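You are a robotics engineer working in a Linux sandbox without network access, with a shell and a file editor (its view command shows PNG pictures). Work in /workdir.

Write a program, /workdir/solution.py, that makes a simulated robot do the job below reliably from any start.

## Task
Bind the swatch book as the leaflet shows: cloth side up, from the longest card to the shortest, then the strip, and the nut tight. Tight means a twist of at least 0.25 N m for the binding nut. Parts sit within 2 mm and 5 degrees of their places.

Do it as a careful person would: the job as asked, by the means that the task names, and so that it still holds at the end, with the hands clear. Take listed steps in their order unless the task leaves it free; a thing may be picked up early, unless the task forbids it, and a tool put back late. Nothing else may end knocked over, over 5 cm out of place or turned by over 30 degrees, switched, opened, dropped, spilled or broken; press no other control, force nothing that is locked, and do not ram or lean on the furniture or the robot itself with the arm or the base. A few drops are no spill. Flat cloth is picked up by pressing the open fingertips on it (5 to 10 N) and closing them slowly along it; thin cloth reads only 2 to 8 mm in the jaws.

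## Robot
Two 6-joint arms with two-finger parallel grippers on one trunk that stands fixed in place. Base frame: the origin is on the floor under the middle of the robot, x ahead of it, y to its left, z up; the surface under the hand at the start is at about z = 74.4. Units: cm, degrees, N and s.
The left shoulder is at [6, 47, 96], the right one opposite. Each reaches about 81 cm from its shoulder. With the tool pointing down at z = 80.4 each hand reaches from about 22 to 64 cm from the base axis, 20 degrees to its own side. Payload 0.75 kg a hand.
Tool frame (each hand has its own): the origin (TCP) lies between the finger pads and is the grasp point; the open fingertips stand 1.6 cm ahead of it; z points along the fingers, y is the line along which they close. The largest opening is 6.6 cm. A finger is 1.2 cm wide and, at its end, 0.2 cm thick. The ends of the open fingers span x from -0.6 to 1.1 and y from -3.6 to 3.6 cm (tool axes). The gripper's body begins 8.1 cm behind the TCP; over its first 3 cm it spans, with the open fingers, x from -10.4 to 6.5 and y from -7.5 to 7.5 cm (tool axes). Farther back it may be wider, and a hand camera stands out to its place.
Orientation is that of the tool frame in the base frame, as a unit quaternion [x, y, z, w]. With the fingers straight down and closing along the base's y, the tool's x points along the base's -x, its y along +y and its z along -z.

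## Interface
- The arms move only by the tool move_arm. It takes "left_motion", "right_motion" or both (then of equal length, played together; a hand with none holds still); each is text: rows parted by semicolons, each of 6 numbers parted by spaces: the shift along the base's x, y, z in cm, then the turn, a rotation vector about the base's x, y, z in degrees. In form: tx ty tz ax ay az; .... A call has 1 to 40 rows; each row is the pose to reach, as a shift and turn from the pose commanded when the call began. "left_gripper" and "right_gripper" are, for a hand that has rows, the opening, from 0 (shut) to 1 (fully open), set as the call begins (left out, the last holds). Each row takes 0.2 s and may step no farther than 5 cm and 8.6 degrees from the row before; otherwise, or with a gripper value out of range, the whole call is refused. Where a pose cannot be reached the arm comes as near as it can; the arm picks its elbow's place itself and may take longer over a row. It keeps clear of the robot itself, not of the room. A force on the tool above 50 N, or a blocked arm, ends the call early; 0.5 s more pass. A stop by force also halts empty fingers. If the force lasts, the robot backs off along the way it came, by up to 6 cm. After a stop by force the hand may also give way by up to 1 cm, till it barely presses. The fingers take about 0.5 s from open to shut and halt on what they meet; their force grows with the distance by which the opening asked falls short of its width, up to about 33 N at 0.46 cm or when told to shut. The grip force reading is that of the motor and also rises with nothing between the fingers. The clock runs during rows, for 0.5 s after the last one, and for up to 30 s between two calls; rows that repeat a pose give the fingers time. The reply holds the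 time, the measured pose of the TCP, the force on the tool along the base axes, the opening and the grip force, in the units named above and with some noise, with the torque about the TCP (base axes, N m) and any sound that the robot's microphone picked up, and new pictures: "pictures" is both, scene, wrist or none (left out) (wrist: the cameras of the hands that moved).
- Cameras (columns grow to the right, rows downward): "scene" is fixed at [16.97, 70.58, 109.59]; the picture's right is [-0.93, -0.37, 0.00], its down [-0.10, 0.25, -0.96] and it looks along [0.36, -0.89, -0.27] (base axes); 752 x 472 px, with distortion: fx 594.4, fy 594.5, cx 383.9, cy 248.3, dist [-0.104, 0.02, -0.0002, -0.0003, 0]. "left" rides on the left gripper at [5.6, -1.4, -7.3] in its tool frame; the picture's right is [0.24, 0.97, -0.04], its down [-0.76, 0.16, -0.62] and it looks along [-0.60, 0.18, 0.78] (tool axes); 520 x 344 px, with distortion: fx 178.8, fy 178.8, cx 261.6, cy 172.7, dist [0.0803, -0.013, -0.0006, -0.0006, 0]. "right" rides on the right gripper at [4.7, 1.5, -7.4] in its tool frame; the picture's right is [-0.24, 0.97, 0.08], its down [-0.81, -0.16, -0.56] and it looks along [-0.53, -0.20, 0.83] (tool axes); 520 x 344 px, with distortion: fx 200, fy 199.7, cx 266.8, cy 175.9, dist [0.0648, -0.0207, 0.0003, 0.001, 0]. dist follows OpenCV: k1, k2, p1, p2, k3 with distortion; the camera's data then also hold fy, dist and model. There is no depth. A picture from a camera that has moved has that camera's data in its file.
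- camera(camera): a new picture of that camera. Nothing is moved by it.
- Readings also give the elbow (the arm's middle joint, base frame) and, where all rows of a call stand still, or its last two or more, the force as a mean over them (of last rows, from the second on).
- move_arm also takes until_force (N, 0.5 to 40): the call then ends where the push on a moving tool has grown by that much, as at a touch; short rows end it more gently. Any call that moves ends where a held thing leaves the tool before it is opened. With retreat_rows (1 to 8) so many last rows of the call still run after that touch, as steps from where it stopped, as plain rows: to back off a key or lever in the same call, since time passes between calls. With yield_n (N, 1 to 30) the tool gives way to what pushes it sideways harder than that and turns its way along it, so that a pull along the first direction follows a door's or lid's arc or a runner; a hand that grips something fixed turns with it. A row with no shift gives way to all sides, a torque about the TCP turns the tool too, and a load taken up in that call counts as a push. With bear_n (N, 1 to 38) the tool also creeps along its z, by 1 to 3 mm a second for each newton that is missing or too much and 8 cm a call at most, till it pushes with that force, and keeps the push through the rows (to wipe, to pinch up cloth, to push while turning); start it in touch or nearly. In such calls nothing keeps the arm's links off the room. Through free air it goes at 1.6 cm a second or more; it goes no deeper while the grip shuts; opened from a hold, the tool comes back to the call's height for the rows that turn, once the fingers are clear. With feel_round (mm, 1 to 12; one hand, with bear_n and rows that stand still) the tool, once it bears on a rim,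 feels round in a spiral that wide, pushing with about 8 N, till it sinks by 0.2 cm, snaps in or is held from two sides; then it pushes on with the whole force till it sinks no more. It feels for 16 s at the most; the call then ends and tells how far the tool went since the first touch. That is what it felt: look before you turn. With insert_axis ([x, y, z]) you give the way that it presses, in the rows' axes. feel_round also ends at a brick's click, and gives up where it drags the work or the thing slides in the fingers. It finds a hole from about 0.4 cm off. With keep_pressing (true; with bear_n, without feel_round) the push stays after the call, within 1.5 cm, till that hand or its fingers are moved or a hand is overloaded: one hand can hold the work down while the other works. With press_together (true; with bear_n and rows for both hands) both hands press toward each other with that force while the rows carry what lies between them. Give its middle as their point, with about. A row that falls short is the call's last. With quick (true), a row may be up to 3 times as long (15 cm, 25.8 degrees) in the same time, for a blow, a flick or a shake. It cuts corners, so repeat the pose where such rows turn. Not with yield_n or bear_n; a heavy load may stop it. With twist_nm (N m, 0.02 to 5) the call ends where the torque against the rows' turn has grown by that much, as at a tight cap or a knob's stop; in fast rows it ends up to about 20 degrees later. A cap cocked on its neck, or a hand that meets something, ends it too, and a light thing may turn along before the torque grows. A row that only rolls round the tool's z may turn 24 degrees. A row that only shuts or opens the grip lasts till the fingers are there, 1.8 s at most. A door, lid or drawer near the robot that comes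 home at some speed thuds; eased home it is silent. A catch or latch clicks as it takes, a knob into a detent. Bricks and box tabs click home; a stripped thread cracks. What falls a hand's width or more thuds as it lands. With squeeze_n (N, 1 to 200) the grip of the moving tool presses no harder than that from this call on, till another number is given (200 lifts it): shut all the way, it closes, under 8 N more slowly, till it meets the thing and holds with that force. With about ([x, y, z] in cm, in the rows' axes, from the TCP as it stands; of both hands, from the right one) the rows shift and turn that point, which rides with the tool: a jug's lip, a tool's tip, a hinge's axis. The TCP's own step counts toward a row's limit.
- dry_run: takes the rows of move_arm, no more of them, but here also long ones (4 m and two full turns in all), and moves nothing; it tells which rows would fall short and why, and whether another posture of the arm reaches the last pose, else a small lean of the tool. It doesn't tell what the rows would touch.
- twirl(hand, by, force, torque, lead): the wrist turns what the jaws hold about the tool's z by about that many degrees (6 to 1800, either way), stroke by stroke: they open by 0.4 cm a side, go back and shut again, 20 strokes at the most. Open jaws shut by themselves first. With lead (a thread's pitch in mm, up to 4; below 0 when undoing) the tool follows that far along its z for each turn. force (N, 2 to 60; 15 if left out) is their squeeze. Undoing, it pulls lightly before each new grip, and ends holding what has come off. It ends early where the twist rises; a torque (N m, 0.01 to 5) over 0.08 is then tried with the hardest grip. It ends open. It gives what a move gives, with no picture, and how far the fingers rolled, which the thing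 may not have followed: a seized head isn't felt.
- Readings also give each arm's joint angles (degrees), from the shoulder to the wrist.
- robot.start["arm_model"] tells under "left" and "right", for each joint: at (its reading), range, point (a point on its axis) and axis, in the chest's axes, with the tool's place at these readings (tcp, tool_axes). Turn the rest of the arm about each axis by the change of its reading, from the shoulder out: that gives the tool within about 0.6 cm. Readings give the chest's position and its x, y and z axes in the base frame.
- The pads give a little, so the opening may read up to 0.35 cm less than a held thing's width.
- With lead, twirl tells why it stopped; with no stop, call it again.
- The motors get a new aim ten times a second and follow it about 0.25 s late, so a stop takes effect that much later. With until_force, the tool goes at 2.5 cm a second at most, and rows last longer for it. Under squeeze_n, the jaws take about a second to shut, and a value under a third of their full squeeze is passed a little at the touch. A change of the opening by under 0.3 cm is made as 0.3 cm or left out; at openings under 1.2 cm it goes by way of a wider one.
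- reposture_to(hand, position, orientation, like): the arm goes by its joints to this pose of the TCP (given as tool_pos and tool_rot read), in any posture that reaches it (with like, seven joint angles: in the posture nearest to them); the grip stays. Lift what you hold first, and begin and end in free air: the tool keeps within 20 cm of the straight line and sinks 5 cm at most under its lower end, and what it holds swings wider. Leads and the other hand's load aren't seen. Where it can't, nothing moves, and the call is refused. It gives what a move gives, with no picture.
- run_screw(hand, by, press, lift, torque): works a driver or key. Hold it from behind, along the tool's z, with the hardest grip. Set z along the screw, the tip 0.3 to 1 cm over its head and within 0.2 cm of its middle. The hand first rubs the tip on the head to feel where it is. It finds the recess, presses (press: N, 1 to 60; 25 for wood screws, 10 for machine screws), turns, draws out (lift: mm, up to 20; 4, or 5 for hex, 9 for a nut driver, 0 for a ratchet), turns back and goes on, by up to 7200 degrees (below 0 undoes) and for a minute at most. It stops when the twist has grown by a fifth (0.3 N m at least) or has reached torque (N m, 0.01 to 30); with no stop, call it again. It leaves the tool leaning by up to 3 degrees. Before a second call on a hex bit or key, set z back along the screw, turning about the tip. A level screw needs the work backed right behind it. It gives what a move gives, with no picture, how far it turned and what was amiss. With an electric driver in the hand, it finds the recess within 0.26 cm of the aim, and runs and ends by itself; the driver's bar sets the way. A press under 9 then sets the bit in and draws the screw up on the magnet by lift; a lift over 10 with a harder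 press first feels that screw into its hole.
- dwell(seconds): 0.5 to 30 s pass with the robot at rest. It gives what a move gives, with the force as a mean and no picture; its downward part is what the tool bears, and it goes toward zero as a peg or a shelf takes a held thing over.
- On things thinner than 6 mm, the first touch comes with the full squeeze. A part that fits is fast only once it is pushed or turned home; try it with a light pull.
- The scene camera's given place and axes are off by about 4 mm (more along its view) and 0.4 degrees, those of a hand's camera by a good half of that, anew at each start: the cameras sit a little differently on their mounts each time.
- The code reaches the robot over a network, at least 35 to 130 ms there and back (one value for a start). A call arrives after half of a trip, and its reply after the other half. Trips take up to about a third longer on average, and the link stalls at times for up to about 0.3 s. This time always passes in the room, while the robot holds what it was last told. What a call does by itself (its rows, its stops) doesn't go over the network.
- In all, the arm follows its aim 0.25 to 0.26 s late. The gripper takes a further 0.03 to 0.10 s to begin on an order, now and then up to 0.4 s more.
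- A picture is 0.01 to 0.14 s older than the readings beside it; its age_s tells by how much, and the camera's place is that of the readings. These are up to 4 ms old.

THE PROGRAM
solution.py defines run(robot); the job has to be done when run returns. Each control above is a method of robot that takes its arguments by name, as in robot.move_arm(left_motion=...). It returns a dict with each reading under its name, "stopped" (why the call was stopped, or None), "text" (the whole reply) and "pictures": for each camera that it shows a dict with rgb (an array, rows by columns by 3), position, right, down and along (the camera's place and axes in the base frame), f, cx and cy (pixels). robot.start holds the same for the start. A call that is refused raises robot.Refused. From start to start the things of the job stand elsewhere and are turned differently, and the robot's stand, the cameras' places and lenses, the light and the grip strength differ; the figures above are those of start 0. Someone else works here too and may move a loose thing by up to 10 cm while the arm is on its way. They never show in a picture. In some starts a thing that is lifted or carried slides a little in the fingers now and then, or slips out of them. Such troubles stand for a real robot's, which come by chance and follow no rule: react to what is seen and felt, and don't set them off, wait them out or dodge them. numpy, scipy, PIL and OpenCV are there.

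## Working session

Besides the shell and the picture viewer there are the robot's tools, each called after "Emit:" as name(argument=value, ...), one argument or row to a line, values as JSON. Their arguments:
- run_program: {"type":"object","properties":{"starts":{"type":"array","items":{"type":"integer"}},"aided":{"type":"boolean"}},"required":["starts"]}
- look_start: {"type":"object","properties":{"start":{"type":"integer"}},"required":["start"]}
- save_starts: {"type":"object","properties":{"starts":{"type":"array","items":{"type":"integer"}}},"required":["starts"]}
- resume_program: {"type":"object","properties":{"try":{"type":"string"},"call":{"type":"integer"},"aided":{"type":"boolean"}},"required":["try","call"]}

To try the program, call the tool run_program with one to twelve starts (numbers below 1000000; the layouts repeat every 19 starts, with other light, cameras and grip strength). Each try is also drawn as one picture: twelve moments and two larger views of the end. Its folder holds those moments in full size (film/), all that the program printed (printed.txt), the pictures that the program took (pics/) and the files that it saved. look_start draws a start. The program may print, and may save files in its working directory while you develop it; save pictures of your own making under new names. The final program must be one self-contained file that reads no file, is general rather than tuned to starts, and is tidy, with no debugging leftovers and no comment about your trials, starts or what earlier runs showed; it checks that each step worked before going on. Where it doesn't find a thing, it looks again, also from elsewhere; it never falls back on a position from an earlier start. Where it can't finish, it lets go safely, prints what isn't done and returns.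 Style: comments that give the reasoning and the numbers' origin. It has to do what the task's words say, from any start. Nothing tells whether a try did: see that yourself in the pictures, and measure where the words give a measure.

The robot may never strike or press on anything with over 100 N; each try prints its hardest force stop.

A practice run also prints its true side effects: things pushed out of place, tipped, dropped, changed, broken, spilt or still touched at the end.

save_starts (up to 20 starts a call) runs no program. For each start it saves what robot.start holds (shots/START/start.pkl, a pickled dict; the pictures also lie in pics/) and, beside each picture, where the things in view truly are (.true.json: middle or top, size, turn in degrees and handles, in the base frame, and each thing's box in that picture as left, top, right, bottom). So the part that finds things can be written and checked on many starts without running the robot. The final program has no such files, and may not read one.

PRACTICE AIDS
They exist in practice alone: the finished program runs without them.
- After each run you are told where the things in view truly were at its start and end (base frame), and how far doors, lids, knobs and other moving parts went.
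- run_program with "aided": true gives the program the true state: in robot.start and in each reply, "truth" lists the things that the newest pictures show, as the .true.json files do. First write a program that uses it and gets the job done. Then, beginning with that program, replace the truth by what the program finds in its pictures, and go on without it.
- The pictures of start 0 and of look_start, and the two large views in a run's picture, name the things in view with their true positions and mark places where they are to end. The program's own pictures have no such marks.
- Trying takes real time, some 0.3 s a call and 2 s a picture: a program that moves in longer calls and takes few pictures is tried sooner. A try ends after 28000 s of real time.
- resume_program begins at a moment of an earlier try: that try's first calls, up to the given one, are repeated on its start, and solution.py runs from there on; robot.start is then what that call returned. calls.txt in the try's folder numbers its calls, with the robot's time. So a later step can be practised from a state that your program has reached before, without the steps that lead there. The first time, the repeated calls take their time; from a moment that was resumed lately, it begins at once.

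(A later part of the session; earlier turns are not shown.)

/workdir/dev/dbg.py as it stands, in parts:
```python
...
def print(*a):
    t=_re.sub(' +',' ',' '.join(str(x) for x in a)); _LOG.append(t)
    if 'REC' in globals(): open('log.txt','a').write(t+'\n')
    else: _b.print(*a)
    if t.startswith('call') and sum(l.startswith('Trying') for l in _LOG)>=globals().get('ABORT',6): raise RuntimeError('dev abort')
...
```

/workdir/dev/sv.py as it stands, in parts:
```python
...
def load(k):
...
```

```bash
cd /workdir && awk '/^nut leg 0.1/{p=1} p' runs/038_start75/log.txt | grep -v "^ track" | head -150 | cut -c1-150
```

```text
nut leg 0.1 left [-0.15 0. 0.48 -0. 0. 0. ] False call 537
 err [ 0.15 0.15 -0.36] [-7.8, 2.4, 3.4] lack 0.00
 hand [ 0.15 -0.28 0.02 0.27 0.46 -0.02] 0.74 2.52
 hand [-0. 0.03 -0. -0. 0. -0. ] 0.70 2.52
 hand [ 0.02 -0. 0.03 -0. 0. -0. ] 0.77 2.52
 peck [-0.12 -0.02 -0.42] [1.5, 0.1, 5.6]
 peck [ 0.32 0.17 -0.4 ] [-1.3, 4.6, 4.7]
 hand [ 0.02 -0. 0.03 -0. 0. -0. ] 0.77 2.52
 true [0.01 0.03 5.06] seen [0.01 0.14 5.14] book [0.05 0.08 0.14]
 pull 1.33 [ 0.13 -0.18 -0.02 -0.08 -0.16 -0.37] [0.82 0.78]
 true [-0.06 0.3 6.36] seen [0.01 0.14 5.14] book [ 0.25 -0.02 0.14]
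 hand [ 0.01 -0.01 -0.01 -0. 0. -0. ] 0.78 2.5
 peck [-0. 0. -0.39] [0.1, 0.4, 5.9]
 peck [ 0.02 0.01 -0.39] [-6.1, 14.1, 8.6]
 hand [-0.01 -0. -0.01 -0. 0. -0. ] 0.77 2.52
 true [0.05 0.03 4.96] seen [-0.01 0.15 5.14] book [0.03 0.07 0.13]
 pull 1.18 [ 0.09 -0.22 -0.03 -0. -0.26 -0.37] [0.84 0.84]
 true [-0.16 0.26 6.16] seen [-0.01 0.15 5.14] book [ 0.23 -0.03 0.13]
 hand [-0. -0. -0.03 -0. -0. -0. ] 0.81 2.5
 peck [-0.06 -0.04 -0.4 ] [-5.1, 12.3, 5.2]
 peck [ 0.21 0.07 -0.42] [-7.1, 15.9, 5.4]
 hand [ 0.01 0. 0.02 -0. 0. -0. ] 0.76 2.5
 true [0.01 0.08 4.96] seen [0.01 0.13 5.13] book [0.03 0.03 0.13]
 pull 1.38 [ 0.09 -0.16 -0.03 -0.16 -0.18 -0.49] [0.75 0.72]
 true [-0.08 0.12 6.36] seen [0.01 0.13 5.13] book [0.23 0.03 0.13]
 hand [-0.01 0. -0.04 -0. -0. -0. ] 0.81 2.5
 peck [ 0.04 0.02 -0.43] [-6.8, 16.2, 2.2]
 peck [ 0.11 0.06 -0.42] [4.4, -10.2, 9.7]
 hand [ 0.01 -0. 0.02 -0. 0. -0. ] 0.76 2.5
 true [0.05 0.08 4.96] seen [0.01 0.13 5.13] book [0.05 0. 0.14]
 pull 1.20 [ 0.26 -0.09 0.21 -1.22 -0.9 -0.52] [0.74 0.78]
 true [-0.13 0.16 6.16] seen [0.01 0.13 5.13] book [0.25 0.1 0.14]
 hand [-0.01 -0. -0.05 -0. -0. 0. ] 0.78 2.5
 peck [-0.05 -0.15 -0.43] [-3.4, 10.8, 3.9]
 peck [ 0.1 -0.1 -0.43] [-1.6, 3.7, 6.9]
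 hand [ 0.01 0. 0.04 -0. 0. -0. ] 0.75 2.5
 true [ 0.05 -0.01 4.96] seen [0.01 0.13 5.13] book [0.02 0.09 0.13]
 pull 1.25 [ 0.16 -0.13 -0.03 -0.16 -0.41 -0.17] [0.78 0.76]
 true [-0.09 0.17 6.26] seen [0.01 0.13 5.13] book [ 0.22 -0.01 0.13]
 hand [-0.01 -0. -0.04 -0. -0. -0. ] 0.82 2.5
 peck [ 0.4 -0.09 0.02] [-4.1, 11.7, 6.6]
 hand [-0.01 0. 0.05 -0. 0. -0. ] 0.75 2.52
 true [ 0.05 -0.01 4.96] seen [0. 0.07 5.09] book [0.06 0.02 0.13]
 pull 1.11 [ 0.08 -0.26 -0.08 -0.13 -0.15 -0.54] [0.76 0.75]
 true [-0.09 0.3 6.06] seen [0. 0.07 5.09] book [ 0.21 -0.1 0.13]
 hand [ 0.01 0. 0. -0. -0. -0. ] 0.78 2.5
 peck [-0.01 -0.13 -0.38] [-2.5, 8.4, 3.9]
 peck [ 0.26 0.04 -0.39] [-5.1, 15.0, 4.7]
 hand [ 0. -0. 0.02 -0. 0. -0. ] 0.77 2.5
 true [-0.03 -0.06 4.96] seen [0.01 0.12 5.15] book [0.01 0.12 0.14]
 pull 1.26 [ 0.12 -0.12 -0.06 -0.12 -0.26 -0.41] [0.72 0.72]
 true [-0.08 0.21 6.26] seen [0.01 0.12 5.15] book [ 0.26 -0. 0.14]
 hand [ 0. -0.01 -0.03 -0. -0. -0. ] 0.80 2.5
 peck [ 0.23 -0.05 -0.41] [3.6, -9.0, 5.7]
 peck [ 0.28 -0.03 -0.41] [0.8, -4.0, 8.0]
 hand [ 0. 0. 0.03 -0. 0. -0. ] 0.72 2.5
 true [-0.03 0.08 4.96] seen [0.02 0.1 5.15] book [0.07 0.01 0.13]
 pull 1.20 [ 0.13 -0.21 -0.12 -0.11 0.07 -0.47] [0.72 0.71]
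 true [-0.17 0.25 6.26] seen [0.02 0.1 5.15] book [ 0.27 -0.09 0.13]
Trying again: the nut did not go onto the post
 truth [('swatch book', [32.6, -3.1, 75.3], 113.0, 0), ('green satin', [32.3, -3.4, 73.8], 112.0, 0), ('cream cotto', [31.3, -3.8, 74.1], 112.0, 0), (
call 661
 hand [-0.02 -0.01 -0.05 0. -0. 0. ] 0.79 2.5
nut leg 0.0 right [-0. -0.15 0.48 -0. -0. 90. ] False call 726
 err [ 0.09 0.04 -0.12] [1.2, 1.5, 2.8] lack 0.00
 hand [ 0.04 -0.02 0.05 -0. 0. -0. ] 0.71 2.52
 hand [ 0.01 0.04 0.01 -0. -0. -0. ] 0.70 2.52
 hand [ 0. -0. -0.01 -0. 0. -0. ] 0.75 2.52
 peck [-0.06 0.01 -0.53] [-2.8, -5.8, 1.4]
 hand [ 0. 0.02 0.03 -0. 0. -0. ] 0.59 2.52
 true [-0.07 -0.01 5.06] seen [-0.12 0.12 5.03] book [0.02 0.19 0.12]
 pull 1.25 [ 0.19 0.16 0.05 -0.24 -1.18 -0.01] [0.68 0.7 ]
 true [-0.28 -0.25 6.26] seen [-0.12 0.12 5.03] book [0.12 0.39 0.12]
 hand [-0.01 -0.01 -0.02 -0. 0. -0. ] 0.73 2.52
 peck [-0.03 -0.01 -0.51] [-0.2, 0.0, 2.5]
 hand [ 0.01 0.01 0.01 -0. 0. -0. ] 0.57 2.52
 true [-0.01 -0.01 5.06] seen [-0.05 0.11 5.04] book [0.03 0.14 0.11]
 pull 1.16 [ 0.19 0.13 0.04 -0.2 -1.03 -0.01] [0.68 0.7 ]
 true [-0.27 -0.12 6.16] seen [-0.05 0.11 5.04] book [0.23 0.34 0.11]
 hand [-0.01 -0.01 -0.02 -0. 0. -0. ] 0.78 2.52
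 peck [ 0.02 0.06 -0.46] [0.3, 1.4, 3.7]
 peck [-0.01 0.05 -0.55] [-1.7, -4.1, 6.8]
 hand [ 0. 0.03 0.05 -0. 0. -0. ] 0.51 2.52
 true [-0.01 -0.01 4.96] seen [-0.17 0.13 5.03] book [-0.05 0.15 0.11]
 pull 1.23 [ 0.12 0.15 -0.08 -0.07 -0.2 -0.19] [0.75 0.74]
 true [-0.22 -0.25 6.26] seen [-0.17 0.13 5.03] book [0.05 0.35 0.11]
 hand [-0. -0.03 -0.05 -0. 0. -0. ] 0.79 2.52
 peck [-0.01 0.03 -0.52] [0.7, -0.1, 2.9]
 hand [ 0.01 0.03 0.04 -0. 0. -0. ] 0.62 2.52
 true [ 0.08 -0.05 5.06] seen [-0.07 0.13 5.04] book [-0.02 0.21 0.11]
 pull 1.41 [ 0.07 0.06 -0.07 -0.19 -0.29 -0.62] [0.7 0.53]
 true [-0.22 -0.12 6.46] seen [-0.07 0.13 5.04] book [0.13 0.18 0.11]
 hand [-0.01 -0.03 -0.04 -0. 0. -0. ] 0.80 2.52
 peck [ 0.05 0.02 -0.54] [-3.4, -8.9, 1.8]
 hand [-0.01 0.02 0.03 -0. -0. -0. ] 0.66 2.52
 true [-0.02 0.13 5.06] seen [-0.17 0.09 5.03] book [0.06 0.04 0.1 ]
 pull 1.32 [ 0.21 0.13 0.09 -0.52 -1.18 -0.31] [0.75 0.77]
 true [-0.38 -0.27 6.26] seen [-0.17 0.09 5.03] book [0.16 0.34 0.1 ]
 hand [ 0. -0.02 -0.02 -0. -0. -0. ] 0.77 2.52
 peck [-0.03 -0. -0.52] [1.1, 2.5, 3.1]
 hand [-0. 0.04 0.04 -0. -0. -0. ] 0.60 2.52
 true [ 0.04 -0. 5.06] seen [-0.1 0.13 5.06] book [0. 0.21 0.1 ]
 pull 1.20 [ 0.12 0.13 -0.07 -0.16 -0.29 -0.2 ] [0.76 0.76]
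 true [-0.16 -0.25 6.16] seen [-0.1 0.13 5.06] book [0.1 0.41 0.1 ]
 hand [-0. -0.04 -0.05 -0. -0. -0. ] 0.77 2.52
 peck [-0.33 -0.04 0.01] [-3.2, -9.9, 6.3]
 hand [-0. 0.01 0.01 -0. -0. -0. ] 0.65 2.52
 true [-0.16 -0.25 5.56] seen [-0.23 -0.13 5.56] book [0.05 0.23 0.09]
 pull 1.35 [-0. 0. 0.17 -0.49 -1.49 0.03] [0.72 0.72]
 true [-0.32 -0.4 6.86] seen [-0.23 -0.13 5.56] book [0.05 0.23 0.09]
 hand [-0. -0.01 -0.02 -0. -0. -0. ] 0.84 2.52
 peck [ 0.06 -0.02 -0.54] [-2.6, -4.3, 4.3]
 hand [-0. 0.02 0.05 -0. 0. -0. ] 0.60 2.52
 true [ 0.01 -0.1 5.06] seen [-0.19 0.1 5.03] book [-0.08 0.25 0.11]
 pull 1.16 [ 0.14 0.13 -0.05 -0.13 -0.32 -0.27] [0.77 0.76]
 true [-0.29 -0.3 6.16] seen [-0.19 0.1 5.03] book [0.12 0.45 0.11]
Trying again: the nut did not go onto the post
 truth [('swatch book', [31.0, -4.4, 75.3], 111.0, 0), ('green satin', [30.7, -4.6, 73.8], 110.0, 0), ('cream cotto', [29.7, -4.9, 74.1], 110.0, 0), (
call 835
 hand [ 0. -0.02 -0.2 -0. -0. 0. ] 0.60 2.52
nut leg 0.0 right [-0.13 -0.07 0.48 -0. -0. 30. ] False call 898
 err [-0.05 0.07 -0.02] [-8.1, -8.2, 3.4] lack 0.00
Trying again: stopped in row 6 (right hand): the held thing left the tool; the commanded pose is now the measured one
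 truth [('swatch book', [31.0, -4.4, 75.3], 111.0, 0), ('green satin', [30.7, -4.6, 73.8], 110.0, 0), ('cream cotto', [29.7, -4.9, 74.1], 110.0, 0), (
call 915
search nut [ 43.13 -10.98 74.65 0. 0. 0. ] 0.90
nut leg 0.0 right [-0.15 0. 0.48 -0. 0. 0. ] False call 971
 err [ 0. 0.07 -0.08] [1.5, 0.6, 3.2] lack 0.00
 hand [-0.01 -0.05 -0.03 -0.11 0.2 0.01] 0.63 2.57
 hand [0.01 0.02 0.02 0. 0. 0. ] 0.69 2.57
 hand [ 0.01 0.01 -0.03 0. 0. 0. ] 0.59 2.57
 peck [-0.06 -0.07 -0.41] [1.0, 1.8, 3.3]
 peck [-0.04 -0.04 -0.63] [-0.3, -2.4, 4.8]
 hand [ 0.06 -0.01 0.11 0. 0. 0. ] 0.59 2.57
 true [0.04 0.13 5.06] seen [0.09 0. 5.01] book [0.08 0.05 0.14]
 pull 0.99 [ 0.2 -0.01 0.94 -0.01 -3.12 -0.82] [0.73 0.73]
 true [-0.12 -0.02 5.36] seen [0.09 0. 5.01] book [ 0.18 0.25 -0.46]
 inspect 0.74
 true [-0.06 -0.01 5.06] seen [-0.09 -0.01 4.72] book [0.07 0.18 0.11]
 seat [-0.09 -0.01 0.47 0.1 -0.1 1.41]
hold 0.1 [-16.36 -1.01 1.48 8.64 -32.23 29.16]
 press -0.4 [ 0.24 -0.33 0.69] [-8.2, 7.8, 7.5]
 press -0.7 [ 0.3 -0.38 0.95] [8.9, -7.4, 8.8]
 press -0.9999999999999999 [ 0.36 -0.5 1.26] [-2.1, 3.0, 10.2]
 press -1.2999999999999998 [ 0.35 -0.55 1.55] [5.3, -4.1, 13.8]
 press -1.5999999999999996 [ 0.45 -0.77 1.86] [-7.4, 7.6, 14.2]
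 rolls [-15. 30.] [ -9. 7. 7. 7. 8. 7. 6. -24. -24. -24. -24. -23. -11. 5. 5. 5. 7. 7. 6. -24. -24. -24. -24.] 0.00
 holder [-15.54 -0.31 0.66]
 off [-0.16 0.17 -2.54] [ 24.05 -7.07 -163.25]
 settled [ 0.01 0.05 -0.08]
```

```bash
cd /workdir && for s in 74 76 77 79; do echo == $s; grep "twists" runs/038_start$s/log.txt; done
```

```text
== 74
 twists [0.13 0.08 0.22 0.3 0.31 0.3 ] 2.52 angle before 281
 twists [0.3 0.28 0.09 0.2 0.25 0.01] 2.35 angle before 291
 twists [0.34 0.25 0.14 0.01 0.16 0.38] 2.52 angle before 293
 twists [0.34 0.37 0.27 0.18 0.09 0.01] 2.52 angle before 294
 twists [0.13 0.35 0.34 0.31 0.01 0.21] 2.45 angle before 301
 twists [0.16 0.36 0.32 0.43] 2.52 angle before 301
 twists brisk 2.55 angle before 310
 twists brisk 2.45 angle before 314
 twists brisk 2.52 angle before 314
 twists brisk 2.52 angle before 317
== 76
 twists [ 0.19 0.11 -0.01 0.12 0.19 0.22] 2.4 angle before 5
 twists [0.2 0.2 0.27 0.3 0.29 0.3 ] 2.42 angle before 17
 twists [ 0.3 0.13 0.12 -0.06 0.17 0.25] 2.42 angle before 43
 twists [0.25 0.15 0.1 0.04 0.11 0.31] 2.42 angle before 43
 twists [0.34 0.27 0.16 0.11 0.04 0.14] 2.4 angle before 43
 twists [0.32 0.33 0.35 0.2 0.14 0.01] 2.44 angle before 47
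 twists brisk 2.46 angle before 52
 twists brisk 2.46 angle before 57
 twists brisk 2.46 angle before 57
 twists brisk 2.46 angle before 57
== 77
 twists [0.11 0.09 0.28 0.25 0.26 0.29] 2.29 angle before 102
 twists [0.3 0.32 0.2 0.16 0.04 0.04] 2.29 angle before 116
 twists [0.23 0.25 0.29 0.2 0.17 0.09] 2.33 angle before 122
 twists [0.04 0.17 0.29 0.19 0.1 0.12] 2.33 angle before 127
 twists [0.02 0.18 0.28 0.29 0.1 0.11] 2.26 angle before 128
 twists [0.02 0.12 0.24 0.3 0.22 0.19] 2.33 angle before 128
 twists brisk 2.29 angle before 135
 twists brisk 2.29 angle before 139
 twists brisk 2.33 angle before 139
 twists brisk 2.29 angle before 141
== 79
 twists [0.3 0.37 0.37 0.38 0.28 0.26] 2.48 angle before 95
 twists [0.16 0.03 0.01 0.26 0.37 0.29] 2.48 angle before 115
 twists [0.19 0.14 0.04 0.17 0.36 0.29] 2.48 angle before 117
 twists [0.23 0.19 0.1 0.06 0.3 0.35] 2.45 angle before 120
 twists [0.26 0.18 0.12 0.04 0.27 0.31] 2.45 angle before 120
 twists [0.24 0.22 0.08 0. 0.19 0.39] 2.45 angle before 121
 twists brisk 2.45 angle before 121
 twists brisk 2.45 angle before 121
 twists brisk 2.45 angle before 122
 twists brisk 2.45 angle before 122
```

```bash
cd /workdir; for f in runs/02[6-9]*/log.txt runs/03*/log.txt; do awk -v f=$(basename $(dirname $f)) '/^ true/{if(p){print f, "| before", t, "|", pl, "| after", $2,$3,$4,$5; p=0} t=$2" "$3" "$4" "$5} /^ pull/{p=1; pl=$1" "$2}' $f; done | sed 's/seen//g' | grep -v 038_start75 | cut -c1-130; ls runs/*/log.pkl | sed 's/runs.//;s/.log.pkl//' | grep -E "^0(2[5-9]|3)" | tr '\n' ' '
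```

```text
026_start0 | before [0.03 0.05 4.88]  | pull 0.41 | after [-0.07 0.04 4.88] 
026_start1 | before [-0.08 0.08 4.65]  | pull 0.72 | after [-0.11 -0.02 4.95] 
026_start3 | before [-0.02 0.06 4.79]  | pull 0.63 | after [-0.08 0.11 5.19] 
026_start7 | before [0.06 0.02 4.85]  | pull 0.41 | after [-0.06 -0.04 4.95] 
027_start2 | before [-0.02 -0.01 4.65]  | pull 1.02 | after [-0.25 0. 5.05] 
027_start4 | before [-0.04 0.1 4.38]  | pull 0.90 | after [-0.14 -0.08 4.78] 
028_start0 | before [-0.04 0.03 4.98]  | pull 0.69 | after [-0.13 0.06 5.28] 
028_start4 | before [0.06 0.08 4.38]  | pull 0.95 | after [-0.14 -0.1 4.68] 
029_start10 | before [-0.06 0.1 4.56]  | pull 1.05 | after [-0.06 0. 4.66] 
029_start11 | before [-0.22 -0.04 5.42]  | pull 1.17 | after [-0.22 -0.04 6.62] 
029_start11 | before [-0.22 -0.04 5.42]  | pull 1.15 | after [-0.16 -0.11 6.62] 
029_start11 | before [ 0.06 -0.05 4.82] | pull 0.95 | after [-0.08 -0.04 5.32] 
029_start5 | before [-0.08 0.03 4.86]  | pull 0.48 | after [-0.07 0.07 5.06] 
029_start6 | before [0.03 0.02 4.94]  | pull 1.03 | after [-0.12 -0.22 5.34] 
030_start12 | before [-0.03 0.09 4.53]  | pull 1.18 | after [-0.03 0.09 4.43] 
030_start14 | before [0.06 0.05 4.93]  | pull 1.02 | after [-0.12 -0.05 5.33] 
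030_start3 | before [0.05 0.04 4.79]  | pull 1.01 | after [-0.14 0.06 5.29] 
030_start7 | before [-0.01 0.05 4.85]  | pull 0.69 | after [-0.1 -0.1 5.05] 
030_start8 | before [ 0.06 -0.08 4.41] | pull 0.68 | after [-0. -0.16 4.51] 
030_start9 | before [-0.05 -0.1 4.43]  | pull 0.76 | after [-0.05 -0.1 4.43] 
031_start15 | before [ 0.01 -0.01 4.54] | pull 1.06 | after [-0.08 0.1 4.44] 
031_start16 | before [-0.05 -0.02 4.57]  | pull 0.68 | after [-0.05 -0.02 4.77] 
031_start17 | before [ 0.05 -0.04 4.97] | pull 0.73 | after [-0.07 -0.11 5.07] 
031_start18 | before [ 0.06 -0. 4.96] | pull 0.90 | after [-0.14 -0.05 5.36] 
031_start3 | before [-0.03 -0.03 4.79]  | pull 1.09 | after [-0.2 -0.05 5.29] 
031_start70 | before [ 0.03 -0.07 4.33] | pull 1.04 | after [-0.11 -0.01 4.73] 
032_start57 | before [0. 0.01 4.88]  | pull 0.97 | after [-0.09 0.02 5.38] 
032_start58 | before [-0.01 -0.05 4.65]  | pull 1.05 | after [0.02 0.05 4.75] 
032_start59 | before [0.03 0. 4.65]  | pull 0.99 | after [0.03 0. 4.75] 
032_start59 | before [-0.01 0.09 4.65]  | pull 0.94 | after [-0.06 -0.04 4.75] 
032_start60 | before [ 0.11 -0.01 4.79] | pull 0.62 | after [-0.09 0.01 5.19] 
032_start61 | before [-0.04 -0.1 4.38]  | pull 0.83 | after [0.06 0. 4.28] 
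032_start62 | before [-0.05 0.07 4.86]  | pull 0.70 | after [0.05 0.08 4.96] 
032_start63 | before [-0.09 0.09 4.94]  | pull 1.14 | after [-0.11 -0.21 5.34] 
032_start64 | before [-0.02 0.11 4.85]  | pull 0.64 | after [0.08 0.12 4.85] 
032_start65 | before [-0.03 -0.01 4.41]  | pull 0.75 | after [-0.09 0.03 4.61] 
032_start67 | before [0.08 0.02 4.66]  | pull 1.15 | after [-0.02 0.03 5.86] 
032_start67 | before [0.08 0.02 4.66]  | pull 0.75 | after [-0.01 0.13 4.76] 
033_start66 | before [-0.06 -0.01 4.33]  | pull 0.84 | after [ 0.05 -0.1 4.33]
033_start67 | before [0.06 0.04 4.56]  | pull 0.71 | after [-0.12 0.04 4.96] 
033_start68 | before [-0.02 0.01 4.82]  | pull 0.77 | after [-0.09 0.07 5.22] 
033_start69 | before [-0. 0. 4.53]  | pull 0.93 | after [-0.1 0.02 4.83] 
034_start58 | before [-0.02 -0.04 4.65]  | pull 1.02 | after [-0.06 -0.13 4.75] 
034_start59 | before [-0.01 -0.03 4.65]  | pull 1.10 | after [0.08 0.01 4.65] 
034_start62 | before [-0.05 0.11 4.96]  | pull 0.94 | after [-0.03 0.01 4.86] 
034_start71 | before [ 0. -0.03 4.93] | pull 1.00 | after [-0.1 -0.03 4.93] 
034_start73 | before [ 0.03 -0.07 4.57] | pull 0.76 | after [-0.06 0.11 4.77] 
037_start15 | before [-0.02 0.02 4.54]  | pull 0.64 | after [-0.02 0.02 4.54] 
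037_start2 | before [ 0.01 -0.06 4.65] | pull 0.91 | after [-0.14 -0.1 4.95] 
037_start5 | before [0.09 0.1 4.86]  | pull 0.40 | after [-0.11 0.07 5.06] 
038_start74 | before [-0.05 -0.02 4.87]  | pull 0.88 | after [-0.05 -0.02 4.97] 
038_start76 | before [-0.02 -0.02 4.98]  | pull 0.81 | after [-0.12 -0.02 5.28] 
038_start77 | before [ 0.04 -0.1 4.75] | pull 1.05 | after [-0.05 0.05 5.15] 
038_start78 | before [-0.06 -0.04 4.65]  | pull 0.95 | after [0.03 0. 4.75] 
038_start79 | before [-0.22 -0.04 5.19]  | pull 1.13 | after [-0.14 -0.1 6.39] 
038_start79 | before [-0.02 0.06 4.89]  | pull 0.88 | after [-0.18 0.05 5.29] 
025_start0 026_start0 026_start3 026_start7 027_start2 027_start4 028_start0 029_start11 029_start5 030_start14 030_start3 030_start8 031_start15 031_start16 031_start3 032_start58 032_start59 032_start62 032_start65 032_start67 032_start68 034_start59 034_start72 036_start0 036_start11 036_start15 036_start5 037_start11 037_start15 037_start2 037_start5 038_start75 038_start76 038_start78 038_start79 
```

```bash
cd /workdir && cat dev/ev.py dev/lg2.py; cat > dev/a60.py <<'EOF'
import pickle,sys,numpy as np
L=pickle.load(open('/workdir/runs/%s/log.pkl'%sys.argv[1],'rb'))
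lo,hi=int(sys.argv[2]),int(sys.argv[3])
for i in range(lo,min(hi,len(L))):
    n,kw,r=L[i]
    T={t['name']:t for t in r.get('truth',[])} if r['pictures'] else {}
    if 'binding nut' in T and 'swatch book back' in T:
        a,b=T['binding nut'],T['swatch book back']
        print(i,a['centre'],'rel yaw',(a['yaw']-b['yaw'])%360,'tilt',a['tilt'],'book',b['centre'],b['yaw'],b['tilt'])
EOF
python3 dev/a60.py 038_start75 545 600;  python3 dev/a60.py 038_start75 735 780; python3 dev/a60.py 038_start75 980 1010
```

```text
# events: things that jump between pictures while not near a closed hand
import pickle,sys,glob,numpy as np
L=pickle.load(open(glob.glob(f'/workdir/runs/{sys.argv[1]}*/log.pkl')[0],'rb')); last={}
for i,(n,kw,r) in enumerate(L):
    if r.get('stopped'): print(i,'STOP',r['stopped'][:90])
    s=[l[:80] for l in r.get('text','').split('\n') if 'sound' in l or 'hear' in l]
    if s: print(i,s)
    for t in r.get('truth',[]) if r['pictures'] else []:
        if not any(k in t['name'] for k in sys.argv[2:]): continue
        k=t['name']+('LR'[t['centre'][1]<-2] if 'rest' in t['name'] else ''); c=np.r_[t['centre'],t['yaw']/8]
        if k in last and np.linalg.norm(c-last[k][0])>.6: print(last[k][1],'-',i,k,last[k][0][:3],'->',t['centre'],t['yaw'],t['tilt'],'L',r['left_tool_pos'],'R',r['right_tool_pos'])
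        last[k]=(c,i)
import pickle,sys,glob,numpy as np
np.set_printoptions(precision=1,suppress=True,linewidth=200)
L=pickle.load(open(glob.glob(f'/workdir/runs/{sys.argv[1]}*/log.pkl')[0],'rb'))
f=lambda v:' '.join('%.1f'%x for x in v)
for i in range(int(sys.argv[2]),min(int(sys.argv[3]),len(L))):
    n,kw,r=L[i]; h='left' if 'left_motion' in kw or kw.get('hand')=='left' else 'right'
    print(i,h[0],*['| %s r%.0f F %s w%.2f'%(f(r[a+'_tool_pos']),r[a+'_joint angles'][-1],' '.join('%.0f'%x for x in r[a+'_force']),r[a+'_gripper_width']) for a in ('left','right')],(r['stopped'] or '')[:30],*[(t['name'][-4:],f(t['centre']),t['yaw'],t['tilt']) for t in r.get('truth',[]) if r['pictures'] and any(k in t['name'] for k in sys.argv[4:])])
545 [55.0, 25.9, 73.9] rel yaw 357.0 tilt 0 book [34.2, -2.5, 75.3] 119.0 0
547 [55.0, 25.9, 73.9] rel yaw 357.0 tilt 0 book [34.2, -2.5, 75.3] 119.0 0
549 [55.0, 25.9, 73.9] rel yaw 357.0 tilt 0 book [34.2, -2.5, 75.3] 119.0 0
556 [55.1, 25.7, 78.8] rel yaw 357.0 tilt 0 book [34.2, -2.5, 75.3] 119.0 0
565 [31.1, -4.5, 81.2] rel yaw 254.0 tilt 1 book [34.2, -2.5, 75.3] 119.0 0
567 [28.7, -5.4, 79.1] rel yaw 254.0 tilt 0 book [34.2, -2.5, 75.3] 119.0 0
575 [27.5, -6.6, 77.8] rel yaw 254.0 tilt 0 book [34.3, -2.8, 75.3] 119.0 0
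577 [27.5, -6.7, 79.1] rel yaw 254.0 tilt 2 book [34.1, -2.7, 75.3] 119.0 0
580 [29.5, -5.2, 78.7] rel yaw 254.0 tilt 2 book [34.1, -2.7, 75.3] 119.0 0
587 [27.2, -6.4, 77.7] rel yaw 254.0 tilt 0 book [34.1, -2.7, 75.3] 118.0 0
589 [27.3, -6.4, 78.9] rel yaw 254.0 tilt 2 book [33.9, -2.6, 75.3] 118.0 0
592 [29.1, -5.1, 78.9] rel yaw 254.0 tilt 2 book [33.9, -2.6, 75.3] 118.0 0
598 [27.1, -6.3, 77.7] rel yaw 254.0 tilt 0 book [34.0, -2.7, 75.3] 117.0 0
736 [28.1, 3.8, 73.9] rel yaw 112.0 tilt 0 book [32.6, -3.1, 75.3] 113.0 0
738 [28.1, 3.8, 73.9] rel yaw 112.0 tilt 0 book [32.6, -3.1, 75.3] 113.0 0
743 [28.3, 3.8, 78.6] rel yaw 112.0 tilt 1 book [32.6, -3.1, 75.3] 113.0 0
751 [29.1, -4.7, 80.9] rel yaw 344.0 tilt 1 book [32.6, -3.1, 75.3] 113.0 0
753 [26.9, -5.4, 79.1] rel yaw 344.0 tilt 1 book [32.6, -3.1, 75.3] 113.0 0
758 [25.4, -6.1, 77.8] rel yaw 343.0 tilt 0 book [32.5, -3.1, 75.3] 113.0 0
760 [25.4, -6.0, 79.0] rel yaw 343.0 tilt 0 book [32.4, -3.3, 75.3] 113.0 0
763 [27.2, -5.4, 79.3] rel yaw 343.0 tilt 0 book [32.4, -3.3, 75.3] 113.0 0
767 [25.1, -6.2, 77.8] rel yaw 344.0 tilt 0 book [32.3, -3.3, 75.3] 112.0 0
769 [25.1, -6.2, 78.9] rel yaw 344.0 tilt 0 book [32.1, -3.5, 75.3] 112.0 0
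772 [27.1, -5.5, 79.2] rel yaw 344.0 tilt 0 book [32.1, -3.5, 75.3] 112.0 0
779 [24.9, -6.4, 77.7] rel yaw 344.0 tilt 0 book [32.1, -3.5, 75.3] 112.0 0
980 [43.1, -11.0, 73.9] rel yaw 153.0 tilt 0 book [31.0, -4.4, 75.3] 111.0 0
982 [43.1, -11.0, 73.9] rel yaw 153.0 tilt 0 book [31.0, -4.4, 75.3] 111.0 0
984 [43.1, -11.0, 73.9] rel yaw 153.0 tilt 0 book [31.0, -4.4, 75.3] 111.0 0
989 [43.1, -11.0, 78.5] rel yaw 153.0 tilt 0 book [31.0, -4.4, 75.3] 111.0 0
996 [27.5, -5.8, 80.9] rel yaw 353.0 tilt 0 book [31.0, -4.4, 75.3] 111.0 0
998 [25.4, -6.4, 79.5] rel yaw 353.0 tilt 0 book [31.0, -4.4, 75.3] 111.0 0
1004 [23.8, -7.1, 77.8] rel yaw 353.0 tilt 0 book [31.1, -4.3, 75.3] 110.0 0
1006 [23.8, -7.1, 78.7] rel yaw 353.0 tilt 3 book [31.0, -4.5, 75.9] 110.0 3
```

```bash
cd /workdir; cat > dev/x3.py <<'EOF'
TURN = 0
def run(robot):
    def mv(tag, rows):
        r = robot.move_arm(left_motion='; '.join(' '.join(str(v) for v in row) for row in rows), pictures='wrist')
        T = {t['name']: t for t in r.get('truth', [])}
        print(tag, r['left_tool_pos'], r['left_force'], r['stopped'], [(T[k]['centre'], T[k]['yaw'], T[k]['tilt']) for k in ('binding nut', 'swatch book back') if k in T])
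    n = abs(TURN) // 15 + 1
    mv('turn %d' % TURN, [(0, 0, 0, 0, 0, -TURN * (i + 1) / n / 2) for i in range(2 * n)])
    mv('pull', [(0, 0, .3 * i, 0, 0, 0) for i in range(1, 11)])
EOF
cp dev/x3.py solution.py
```

```text
(no output)
```

Emit:
resume_program(
  try="038_start75",
  call=575,
  aided=true,
)

```text
start 75: the program ran to its end; ended at 898 s after 2 calls; force stops 0; side effects: swatch nut is still touched; picture: runs/039_start75/film.png
truly, at the start (base frame, cm): swatch book back middle [32.5, -0.9, 75.3], turned 87.0 degrees; green satin swatch middle [48.5, -18.1, 75.0], turned 86.0 degrees; cream cotton swatch middle [29.3, 20.6, 75.0], turned 95.0 degrees; red satin swatch middle [50.0, -27.6, 75.0], turned 81.0 degrees; grey wool swatch middle [34.3, -25.7, 75.0], turned 80.0 degrees; purple lining swatch middle [45.6, 21.4, 75.0], turned -92.0 degrees; black crepe swatch middle [32.7, -17.0, 75.0], turned -103.0 degrees; binding strip middle [43.0, 12.8, 75.3], turned -84.0 degrees; binding nut middle [51.8, 5.0, 73.9], turned 95.0 degrees; card rest middle [42.8, -22.2, 74.0], turned -94.0 degrees; card rest middle [36.7, 16.5, 74.0], turned -84.0 degrees; orange tray middle [34.9, -43.5, 74.3], turned -104.0 degrees; jar lid middle [40.6, 34.0, 74.3], turned -130.0 degrees; nozzle slider middle [28.7, 38.6, 74.5], turned -43.0 degrees; leaflet middle [70.5, 1.8, 87.0], turned -87.0 degrees; chalk jar middle [36.2, 44.3, 75.6], turned -64.0 degrees
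truly, at the end (base frame, cm): swatch book back middle [34.0, -2.2, 75.5], turned 117.0 degrees; green satin swatch middle [33.7, -2.4, 73.9], turned 117.0 degrees; cream cotton swatch middle [32.7, -2.9, 74.3], turned 117.0 degrees; red satin swatch middle [31.8, -3.3, 74.6], turned 117.0 degrees; grey wool swatch middle [30.8, -3.9, 74.9], turned 117.0 degrees; purple lining swatch middle [30.0, -4.3, 75.3], turned 116.0 degrees; black crepe swatch middle [28.9, -4.8, 75.6], turned 116.0 degrees; binding strip middle [27.1, -5.7, 76.2], turned 116.0 degrees; binding nut middle [27.2, -5.7, 78.0], turned 13.0 degrees; card rest middle [42.8, -22.2, 74.0], turned -94.0 degrees; card rest middle [36.7, 16.5, 74.0], turned -84.0 degrees; orange tray middle [34.9, -43.5, 74.3], turned -104.0 degrees; tension nut middle [26.2, -59.5, 73.9], turned -145.0 degrees; bobbin winder middle [42.6, -62.4, 78.5], turned -86.0 degrees; jar lid middle [40.6, 34.0, 74.3], turned -130.0 degrees; leaflet middle [70.5, 1.8, 87.0], turned -87.0 degrees
turn 0 [27.75, -6.49, 79.48] [-1.6, 4.1, 4.1] None [([27.5, -6.6, 77.8], 13.0, 0), ([34.3, -2.8, 75.3], 119.0, 0)]
pull [27.45, -5.68, 79.73] [-0.2, 2.0, -8.5] None [([27.2, -5.7, 78.0], 13.0, 1), ([34.0, -2.2, 75.5], 117.0, 1)]
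```

```bash
cd /workdir && cat > dev/x3.py <<'EOF'
TURN = 0
def run(robot):
    def mv(tag, rows):
        r = robot.move_arm(left_motion='; '.join(' '.join(str(v) for v in row) for row in rows), pictures='wrist')
        T = {t['name']: t for t in r.get('truth', [])}
        print(tag, r['left_tool_pos'], r['left_force'], r['stopped'], [(T[k]['centre'], T[k]['yaw'], T[k]['tilt']) for k in ('binding nut', 'swatch book back') if k in T])
    n = abs(TURN) // 15 + 1
    if TURN: mv('turn %d' % TURN, [(0, 0, 0, 0, 0, -TURN * (i + 1) / n / 2) for i in range(2 * n)])
    mv('pull', [(0, 0, .3 * i, 0, 0, 0) for i in range(1, 14)])
    mv('pull', [(0, 0, .3 * i, 0, 0, 0) for i in range(1, 4)])
EOF
cp dev/x3.py solution.py; sed -n 574,579p runs/038_start75/calls.txt | cut -c1-600
```

```text
574 893.5 s move_arm
575 894.2 s move_arm
576 896.0 s move_arm
577 896.8 s move_arm
578 897.9 s move_arm
579 898.9 s move_arm
```

Emit:
resume_program(
  try="038_start75",
  call=575,
  aided=true,
)

```text
start 75: the program ran to its end; ended at 899 s after 2 calls; force stops 0; side effects: swatch nut is still touched; picture: runs/040_start75/film.png
truly, at the start (base frame, cm): swatch book back middle [32.5, -0.9, 75.3], turned 87.0 degrees; green satin swatch middle [48.5, -18.1, 75.0], turned 86.0 degrees; cream cotton swatch middle [29.3, 20.6, 75.0], turned 95.0 degrees; red satin swatch middle [50.0, -27.6, 75.0], turned 81.0 degrees; grey wool swatch middle [34.3, -25.7, 75.0], turned 80.0 degrees; purple lining swatch middle [45.6, 21.4, 75.0], turned -92.0 degrees; black crepe swatch middle [32.7, -17.0, 75.0], turned -103.0 degrees; binding strip middle [43.0, 12.8, 75.3], turned -84.0 degrees; binding nut middle [51.8, 5.0, 73.9], turned 95.0 degrees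; card rest middle [42.8, -22.2, 74.0], turned -94.0 degrees; card rest middle [36.7, 16.5, 74.0], turned -84.0 degrees; orange tray middle [34.9, -43.5, 74.3], turned -104.0 degrees; jar lid middle [40.6, 34.0, 74.3], turned -130.0 degrees; nozzle slider middle [28.7, 38.6, 74.5], turned -43.0 degrees; leaflet middle [70.5, 1.8, 87.0], turned -87.0 degrees; chalk jar middle [36.2, 44.3, 75.6], turned -64.0 degrees
truly, at the end (base frame, cm): swatch book back middle [33.9, -2.3, 75.3], turned 117.0 degrees; green satin swatch middle [33.5, -2.6, 73.8], turned 117.0 degrees; cream cotton swatch middle [32.6, -3.1, 74.1], turned 117.0 degrees; red satin swatch middle [31.7, -3.5, 74.4], turned 117.0 degrees; grey wool swatch middle [30.7, -4.0, 74.8], turned 117.0 degrees; purple lining swatch middle [29.7, -4.4, 75.1], turned 117.0 degrees; black crepe swatch middle [28.8, -4.9, 75.4], turned 117.0 degrees; binding strip middle [26.9, -5.9, 76.0], turned 117.0 degrees; binding nut middle [27.2, -6.0, 80.1], turned 13.0 degrees; card rest middle [42.8, -22.2, 74.0], turned -94.0 degrees; card rest middle [36.7, 16.5, 74.0], turned -84.0 degrees; orange tray middle [34.9, -43.5, 74.3], turned -104.0 degrees; tension nut middle [26.2, -59.5, 73.9], turned -145.0 degrees; bobbin winder middle [42.6, -62.4, 78.5], turned -86.0 degrees; leaflet middle [70.5, 1.8, 87.0], turned -87.0 degrees; jar lid middle [40.6, 34.0, 74.3], turned -130.0 degrees
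pull [27.47, -5.71, 80.51] [1.3, -3.1, -9.0] None [([27.1, -5.8, 78.7], 13.0, 3), ([33.9, -2.3, 75.9], 118.0, 3)]
pull [27.54, -5.94, 81.83] [0.7, -2.3, -5.8] None [([27.2, -6.0, 80.1], 13.0, 4), ([33.9, -2.3, 75.3], 117.0, 0)]
```

```bash
cd /workdir && sed -i 's/^TURN = 0/TURN = 60/' dev/x3.py && cat >> dev/x3.py <<'EOF'
    mv('pull', [(0, 0, .3 * i, 0, 0, 0) for i in range(1, 4)])
EOF
cp dev/x3.py solution.py
```

```text
(no output)
```

Emit:
resume_program(
  try="038_start75",
  call=575,
  aided=true,
)

```text
start 75: the program ran to its end; ended at 902 s after 4 calls; force stops 0; side effects: swatch nut is still touched; picture: runs/041_start75/film.png
truly, at the start (base frame, cm): swatch book back middle [32.5, -0.9, 75.3], turned 87.0 degrees; green satin swatch middle [48.5, -18.1, 75.0], turned 86.0 degrees; cream cotton swatch middle [29.3, 20.6, 75.0], turned 95.0 degrees; red satin swatch middle [50.0, -27.6, 75.0], turned 81.0 degrees; grey wool swatch middle [34.3, -25.7, 75.0], turned 80.0 degrees; purple lining swatch middle [45.6, 21.4, 75.0], turned -92.0 degrees; black crepe swatch middle [32.7, -17.0, 75.0], turned -103.0 degrees; binding strip middle [43.0, 12.8, 75.3], turned -84.0 degrees; binding nut middle [51.8, 5.0, 73.9], turned 95.0 degrees; card rest middle [42.8, -22.2, 74.0], turned -94.0 degrees; card rest middle [36.7, 16.5, 74.0], turned -84.0 degrees; orange tray middle [34.9, -43.5, 74.3], turned -104.0 degrees; jar lid middle [40.6, 34.0, 74.3], turned -130.0 degrees; nozzle slider middle [28.7, 38.6, 74.5], turned -43.0 degrees; leaflet middle [70.5, 1.8, 87.0], turned -87.0 degrees; chalk jar middle [36.2, 44.3, 75.6], turned -64.0 degrees
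truly, at the end (base frame, cm): swatch book back middle [33.7, -2.9, 76.9], turned 116.0 degrees; green satin swatch middle [33.1, -3.2, 75.5], turned 115.0 degrees; cream cotton swatch middle [32.2, -3.6, 75.9], turned 115.0 degrees; red satin swatch middle [31.3, -4.0, 76.4], turned 116.0 degrees; grey wool swatch middle [30.4, -4.5, 76.9], turned 115.0 degrees; purple lining swatch middle [29.5, -4.9, 77.4], turned 115.0 degrees; black crepe swatch middle [28.5, -5.3, 77.9], turned 115.0 degrees; binding strip middle [26.8, -6.2, 78.7], turned 115.0 degrees; binding nut middle [27.1, -6.2, 80.5], turned -46.0 degrees; card rest middle [42.8, -22.2, 74.0], turned -94.0 degrees; card rest middle [36.7, 16.5, 74.0], turned -84.0 degrees; orange tray middle [34.9, -43.5, 74.3], turned -104.0 degrees; tension nut middle [26.2, -59.5, 73.9], turned -145.0 degrees; bobbin winder middle [42.6, -62.4, 78.5], turned -86.0 degrees; leaflet middle [70.5, 1.8, 87.0], turned -87.0 degrees; jar lid middle [40.6, 34.0, 74.3], turned -130.0 degrees
turn 60 [27.59, -6.5, 79.45] [-7.3, 16.4, 5.2] None [([27.4, -6.7, 77.7], -46.0, 0), ([34.3, -3.1, 75.3], 118.0, 0)]
pull [27.33, -5.92, 80.62] [-0.2, 0.0, -8.1] None [([27.1, -6.1, 78.9], -46.0, 4), ([34.0, -2.7, 76.0], 115.0, 4)]
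pull [27.28, -5.85, 81.39] [0.8, -3.2, -8.9] None [([27.1, -6.0, 79.6], -47.0, 6), ([33.8, -2.7, 76.4], 115.0, 6)]
pull [27.35, -5.97, 82.23] [-0.2, -1.3, -8.2] None [([27.1, -6.2, 80.5], -46.0, 9), ([33.7, -2.9, 76.9], 116.0, 9)]
```

```bash
cd /workdir; sed -i 's/^TURN = 60/TURN = 28/' dev/x3.py && cp dev/x3.py solution.py
```

```text
(no output)
```

Emit:
resume_program(
  try="038_start75",
  call=575,
  aided=true,
)

```text
start 75: the program ran to its end; ended at 901 s after 4 calls; force stops 0; side effects: swatch nut is still touched; picture: runs/042_start75/film.png
truly, at the start (base frame, cm): swatch book back middle [32.5, -0.9, 75.3], turned 87.0 degrees; green satin swatch middle [48.5, -18.1, 75.0], turned 86.0 degrees; cream cotton swatch middle [29.3, 20.6, 75.0], turned 95.0 degrees; red satin swatch middle [50.0, -27.6, 75.0], turned 81.0 degrees; grey wool swatch middle [34.3, -25.7, 75.0], turned 80.0 degrees; purple lining swatch middle [45.6, 21.4, 75.0], turned -92.0 degrees; black crepe swatch middle [32.7, -17.0, 75.0], turned -103.0 degrees; binding strip middle [43.0, 12.8, 75.3], turned -84.0 degrees; binding nut middle [51.8, 5.0, 73.9], turned 95.0 degrees; card rest middle [42.8, -22.2, 74.0], turned -94.0 degrees; card rest middle [36.7, 16.5, 74.0], turned -84.0 degrees; orange tray middle [34.9, -43.5, 74.3], turned -104.0 degrees; jar lid middle [40.6, 34.0, 74.3], turned -130.0 degrees; nozzle slider middle [28.7, 38.6, 74.5], turned -43.0 degrees; leaflet middle [70.5, 1.8, 87.0], turned -87.0 degrees; chalk jar middle [36.2, 44.3, 75.6], turned -64.0 degrees
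truly, at the end (base frame, cm): swatch book back middle [33.8, -3.1, 76.9], turned 116.0 degrees; green satin swatch middle [33.2, -3.4, 75.5], turned 116.0 degrees; cream cotton swatch middle [32.3, -3.9, 76.0], turned 116.0 degrees; red satin swatch middle [31.5, -4.2, 76.4], turned 116.0 degrees; grey wool swatch middle [30.5, -4.7, 76.9], turned 115.0 degrees; purple lining swatch middle [29.7, -5.0, 77.4], turned 115.0 degrees; black crepe swatch middle [28.6, -5.5, 77.9], turned 115.0 degrees; binding strip middle [26.9, -6.2, 78.7], turned 115.0 degrees; binding nut middle [27.1, -6.1, 80.5], turned -14.0 degrees; card rest middle [42.8, -22.2, 74.0], turned -94.0 degrees; card rest middle [36.7, 16.5, 74.0], turned -84.0 degrees; orange tray middle [34.9, -43.5, 74.3], turned -104.0 degrees; tension nut middle [26.2, -59.5, 73.9], turned -145.0 degrees; bobbin winder middle [42.6, -62.4, 78.5], turned -86.0 degrees; leaflet middle [70.5, 1.8, 87.0], turned -87.0 degrees; jar lid middle [40.6, 34.0, 74.3], turned -130.0 degrees
turn 28 [27.63, -6.56, 79.47] [-3.8, 7.7, 3.2] None [([27.4, -6.7, 77.7], -14.0, 0), ([34.3, -3.1, 75.3], 117.0, 0)]
pull [27.34, -5.85, 80.54] [0.3, -0.1, -9.0] None [([27.1, -5.9, 78.8], -14.0, 3), ([34.0, -2.7, 75.9], 115.0, 3)]
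pull [27.38, -5.9, 81.47] [1.4, -7.2, -7.2] None [([27.1, -6.0, 79.7], -14.0, 6), ([33.9, -2.9, 76.5], 115.0, 7)]
pull [27.38, -5.95, 82.26] [0.8, 0.8, -8.5] None [([27.1, -6.1, 80.5], -14.0, 9), ([33.8, -3.1, 76.9], 116.0, 9)]
```

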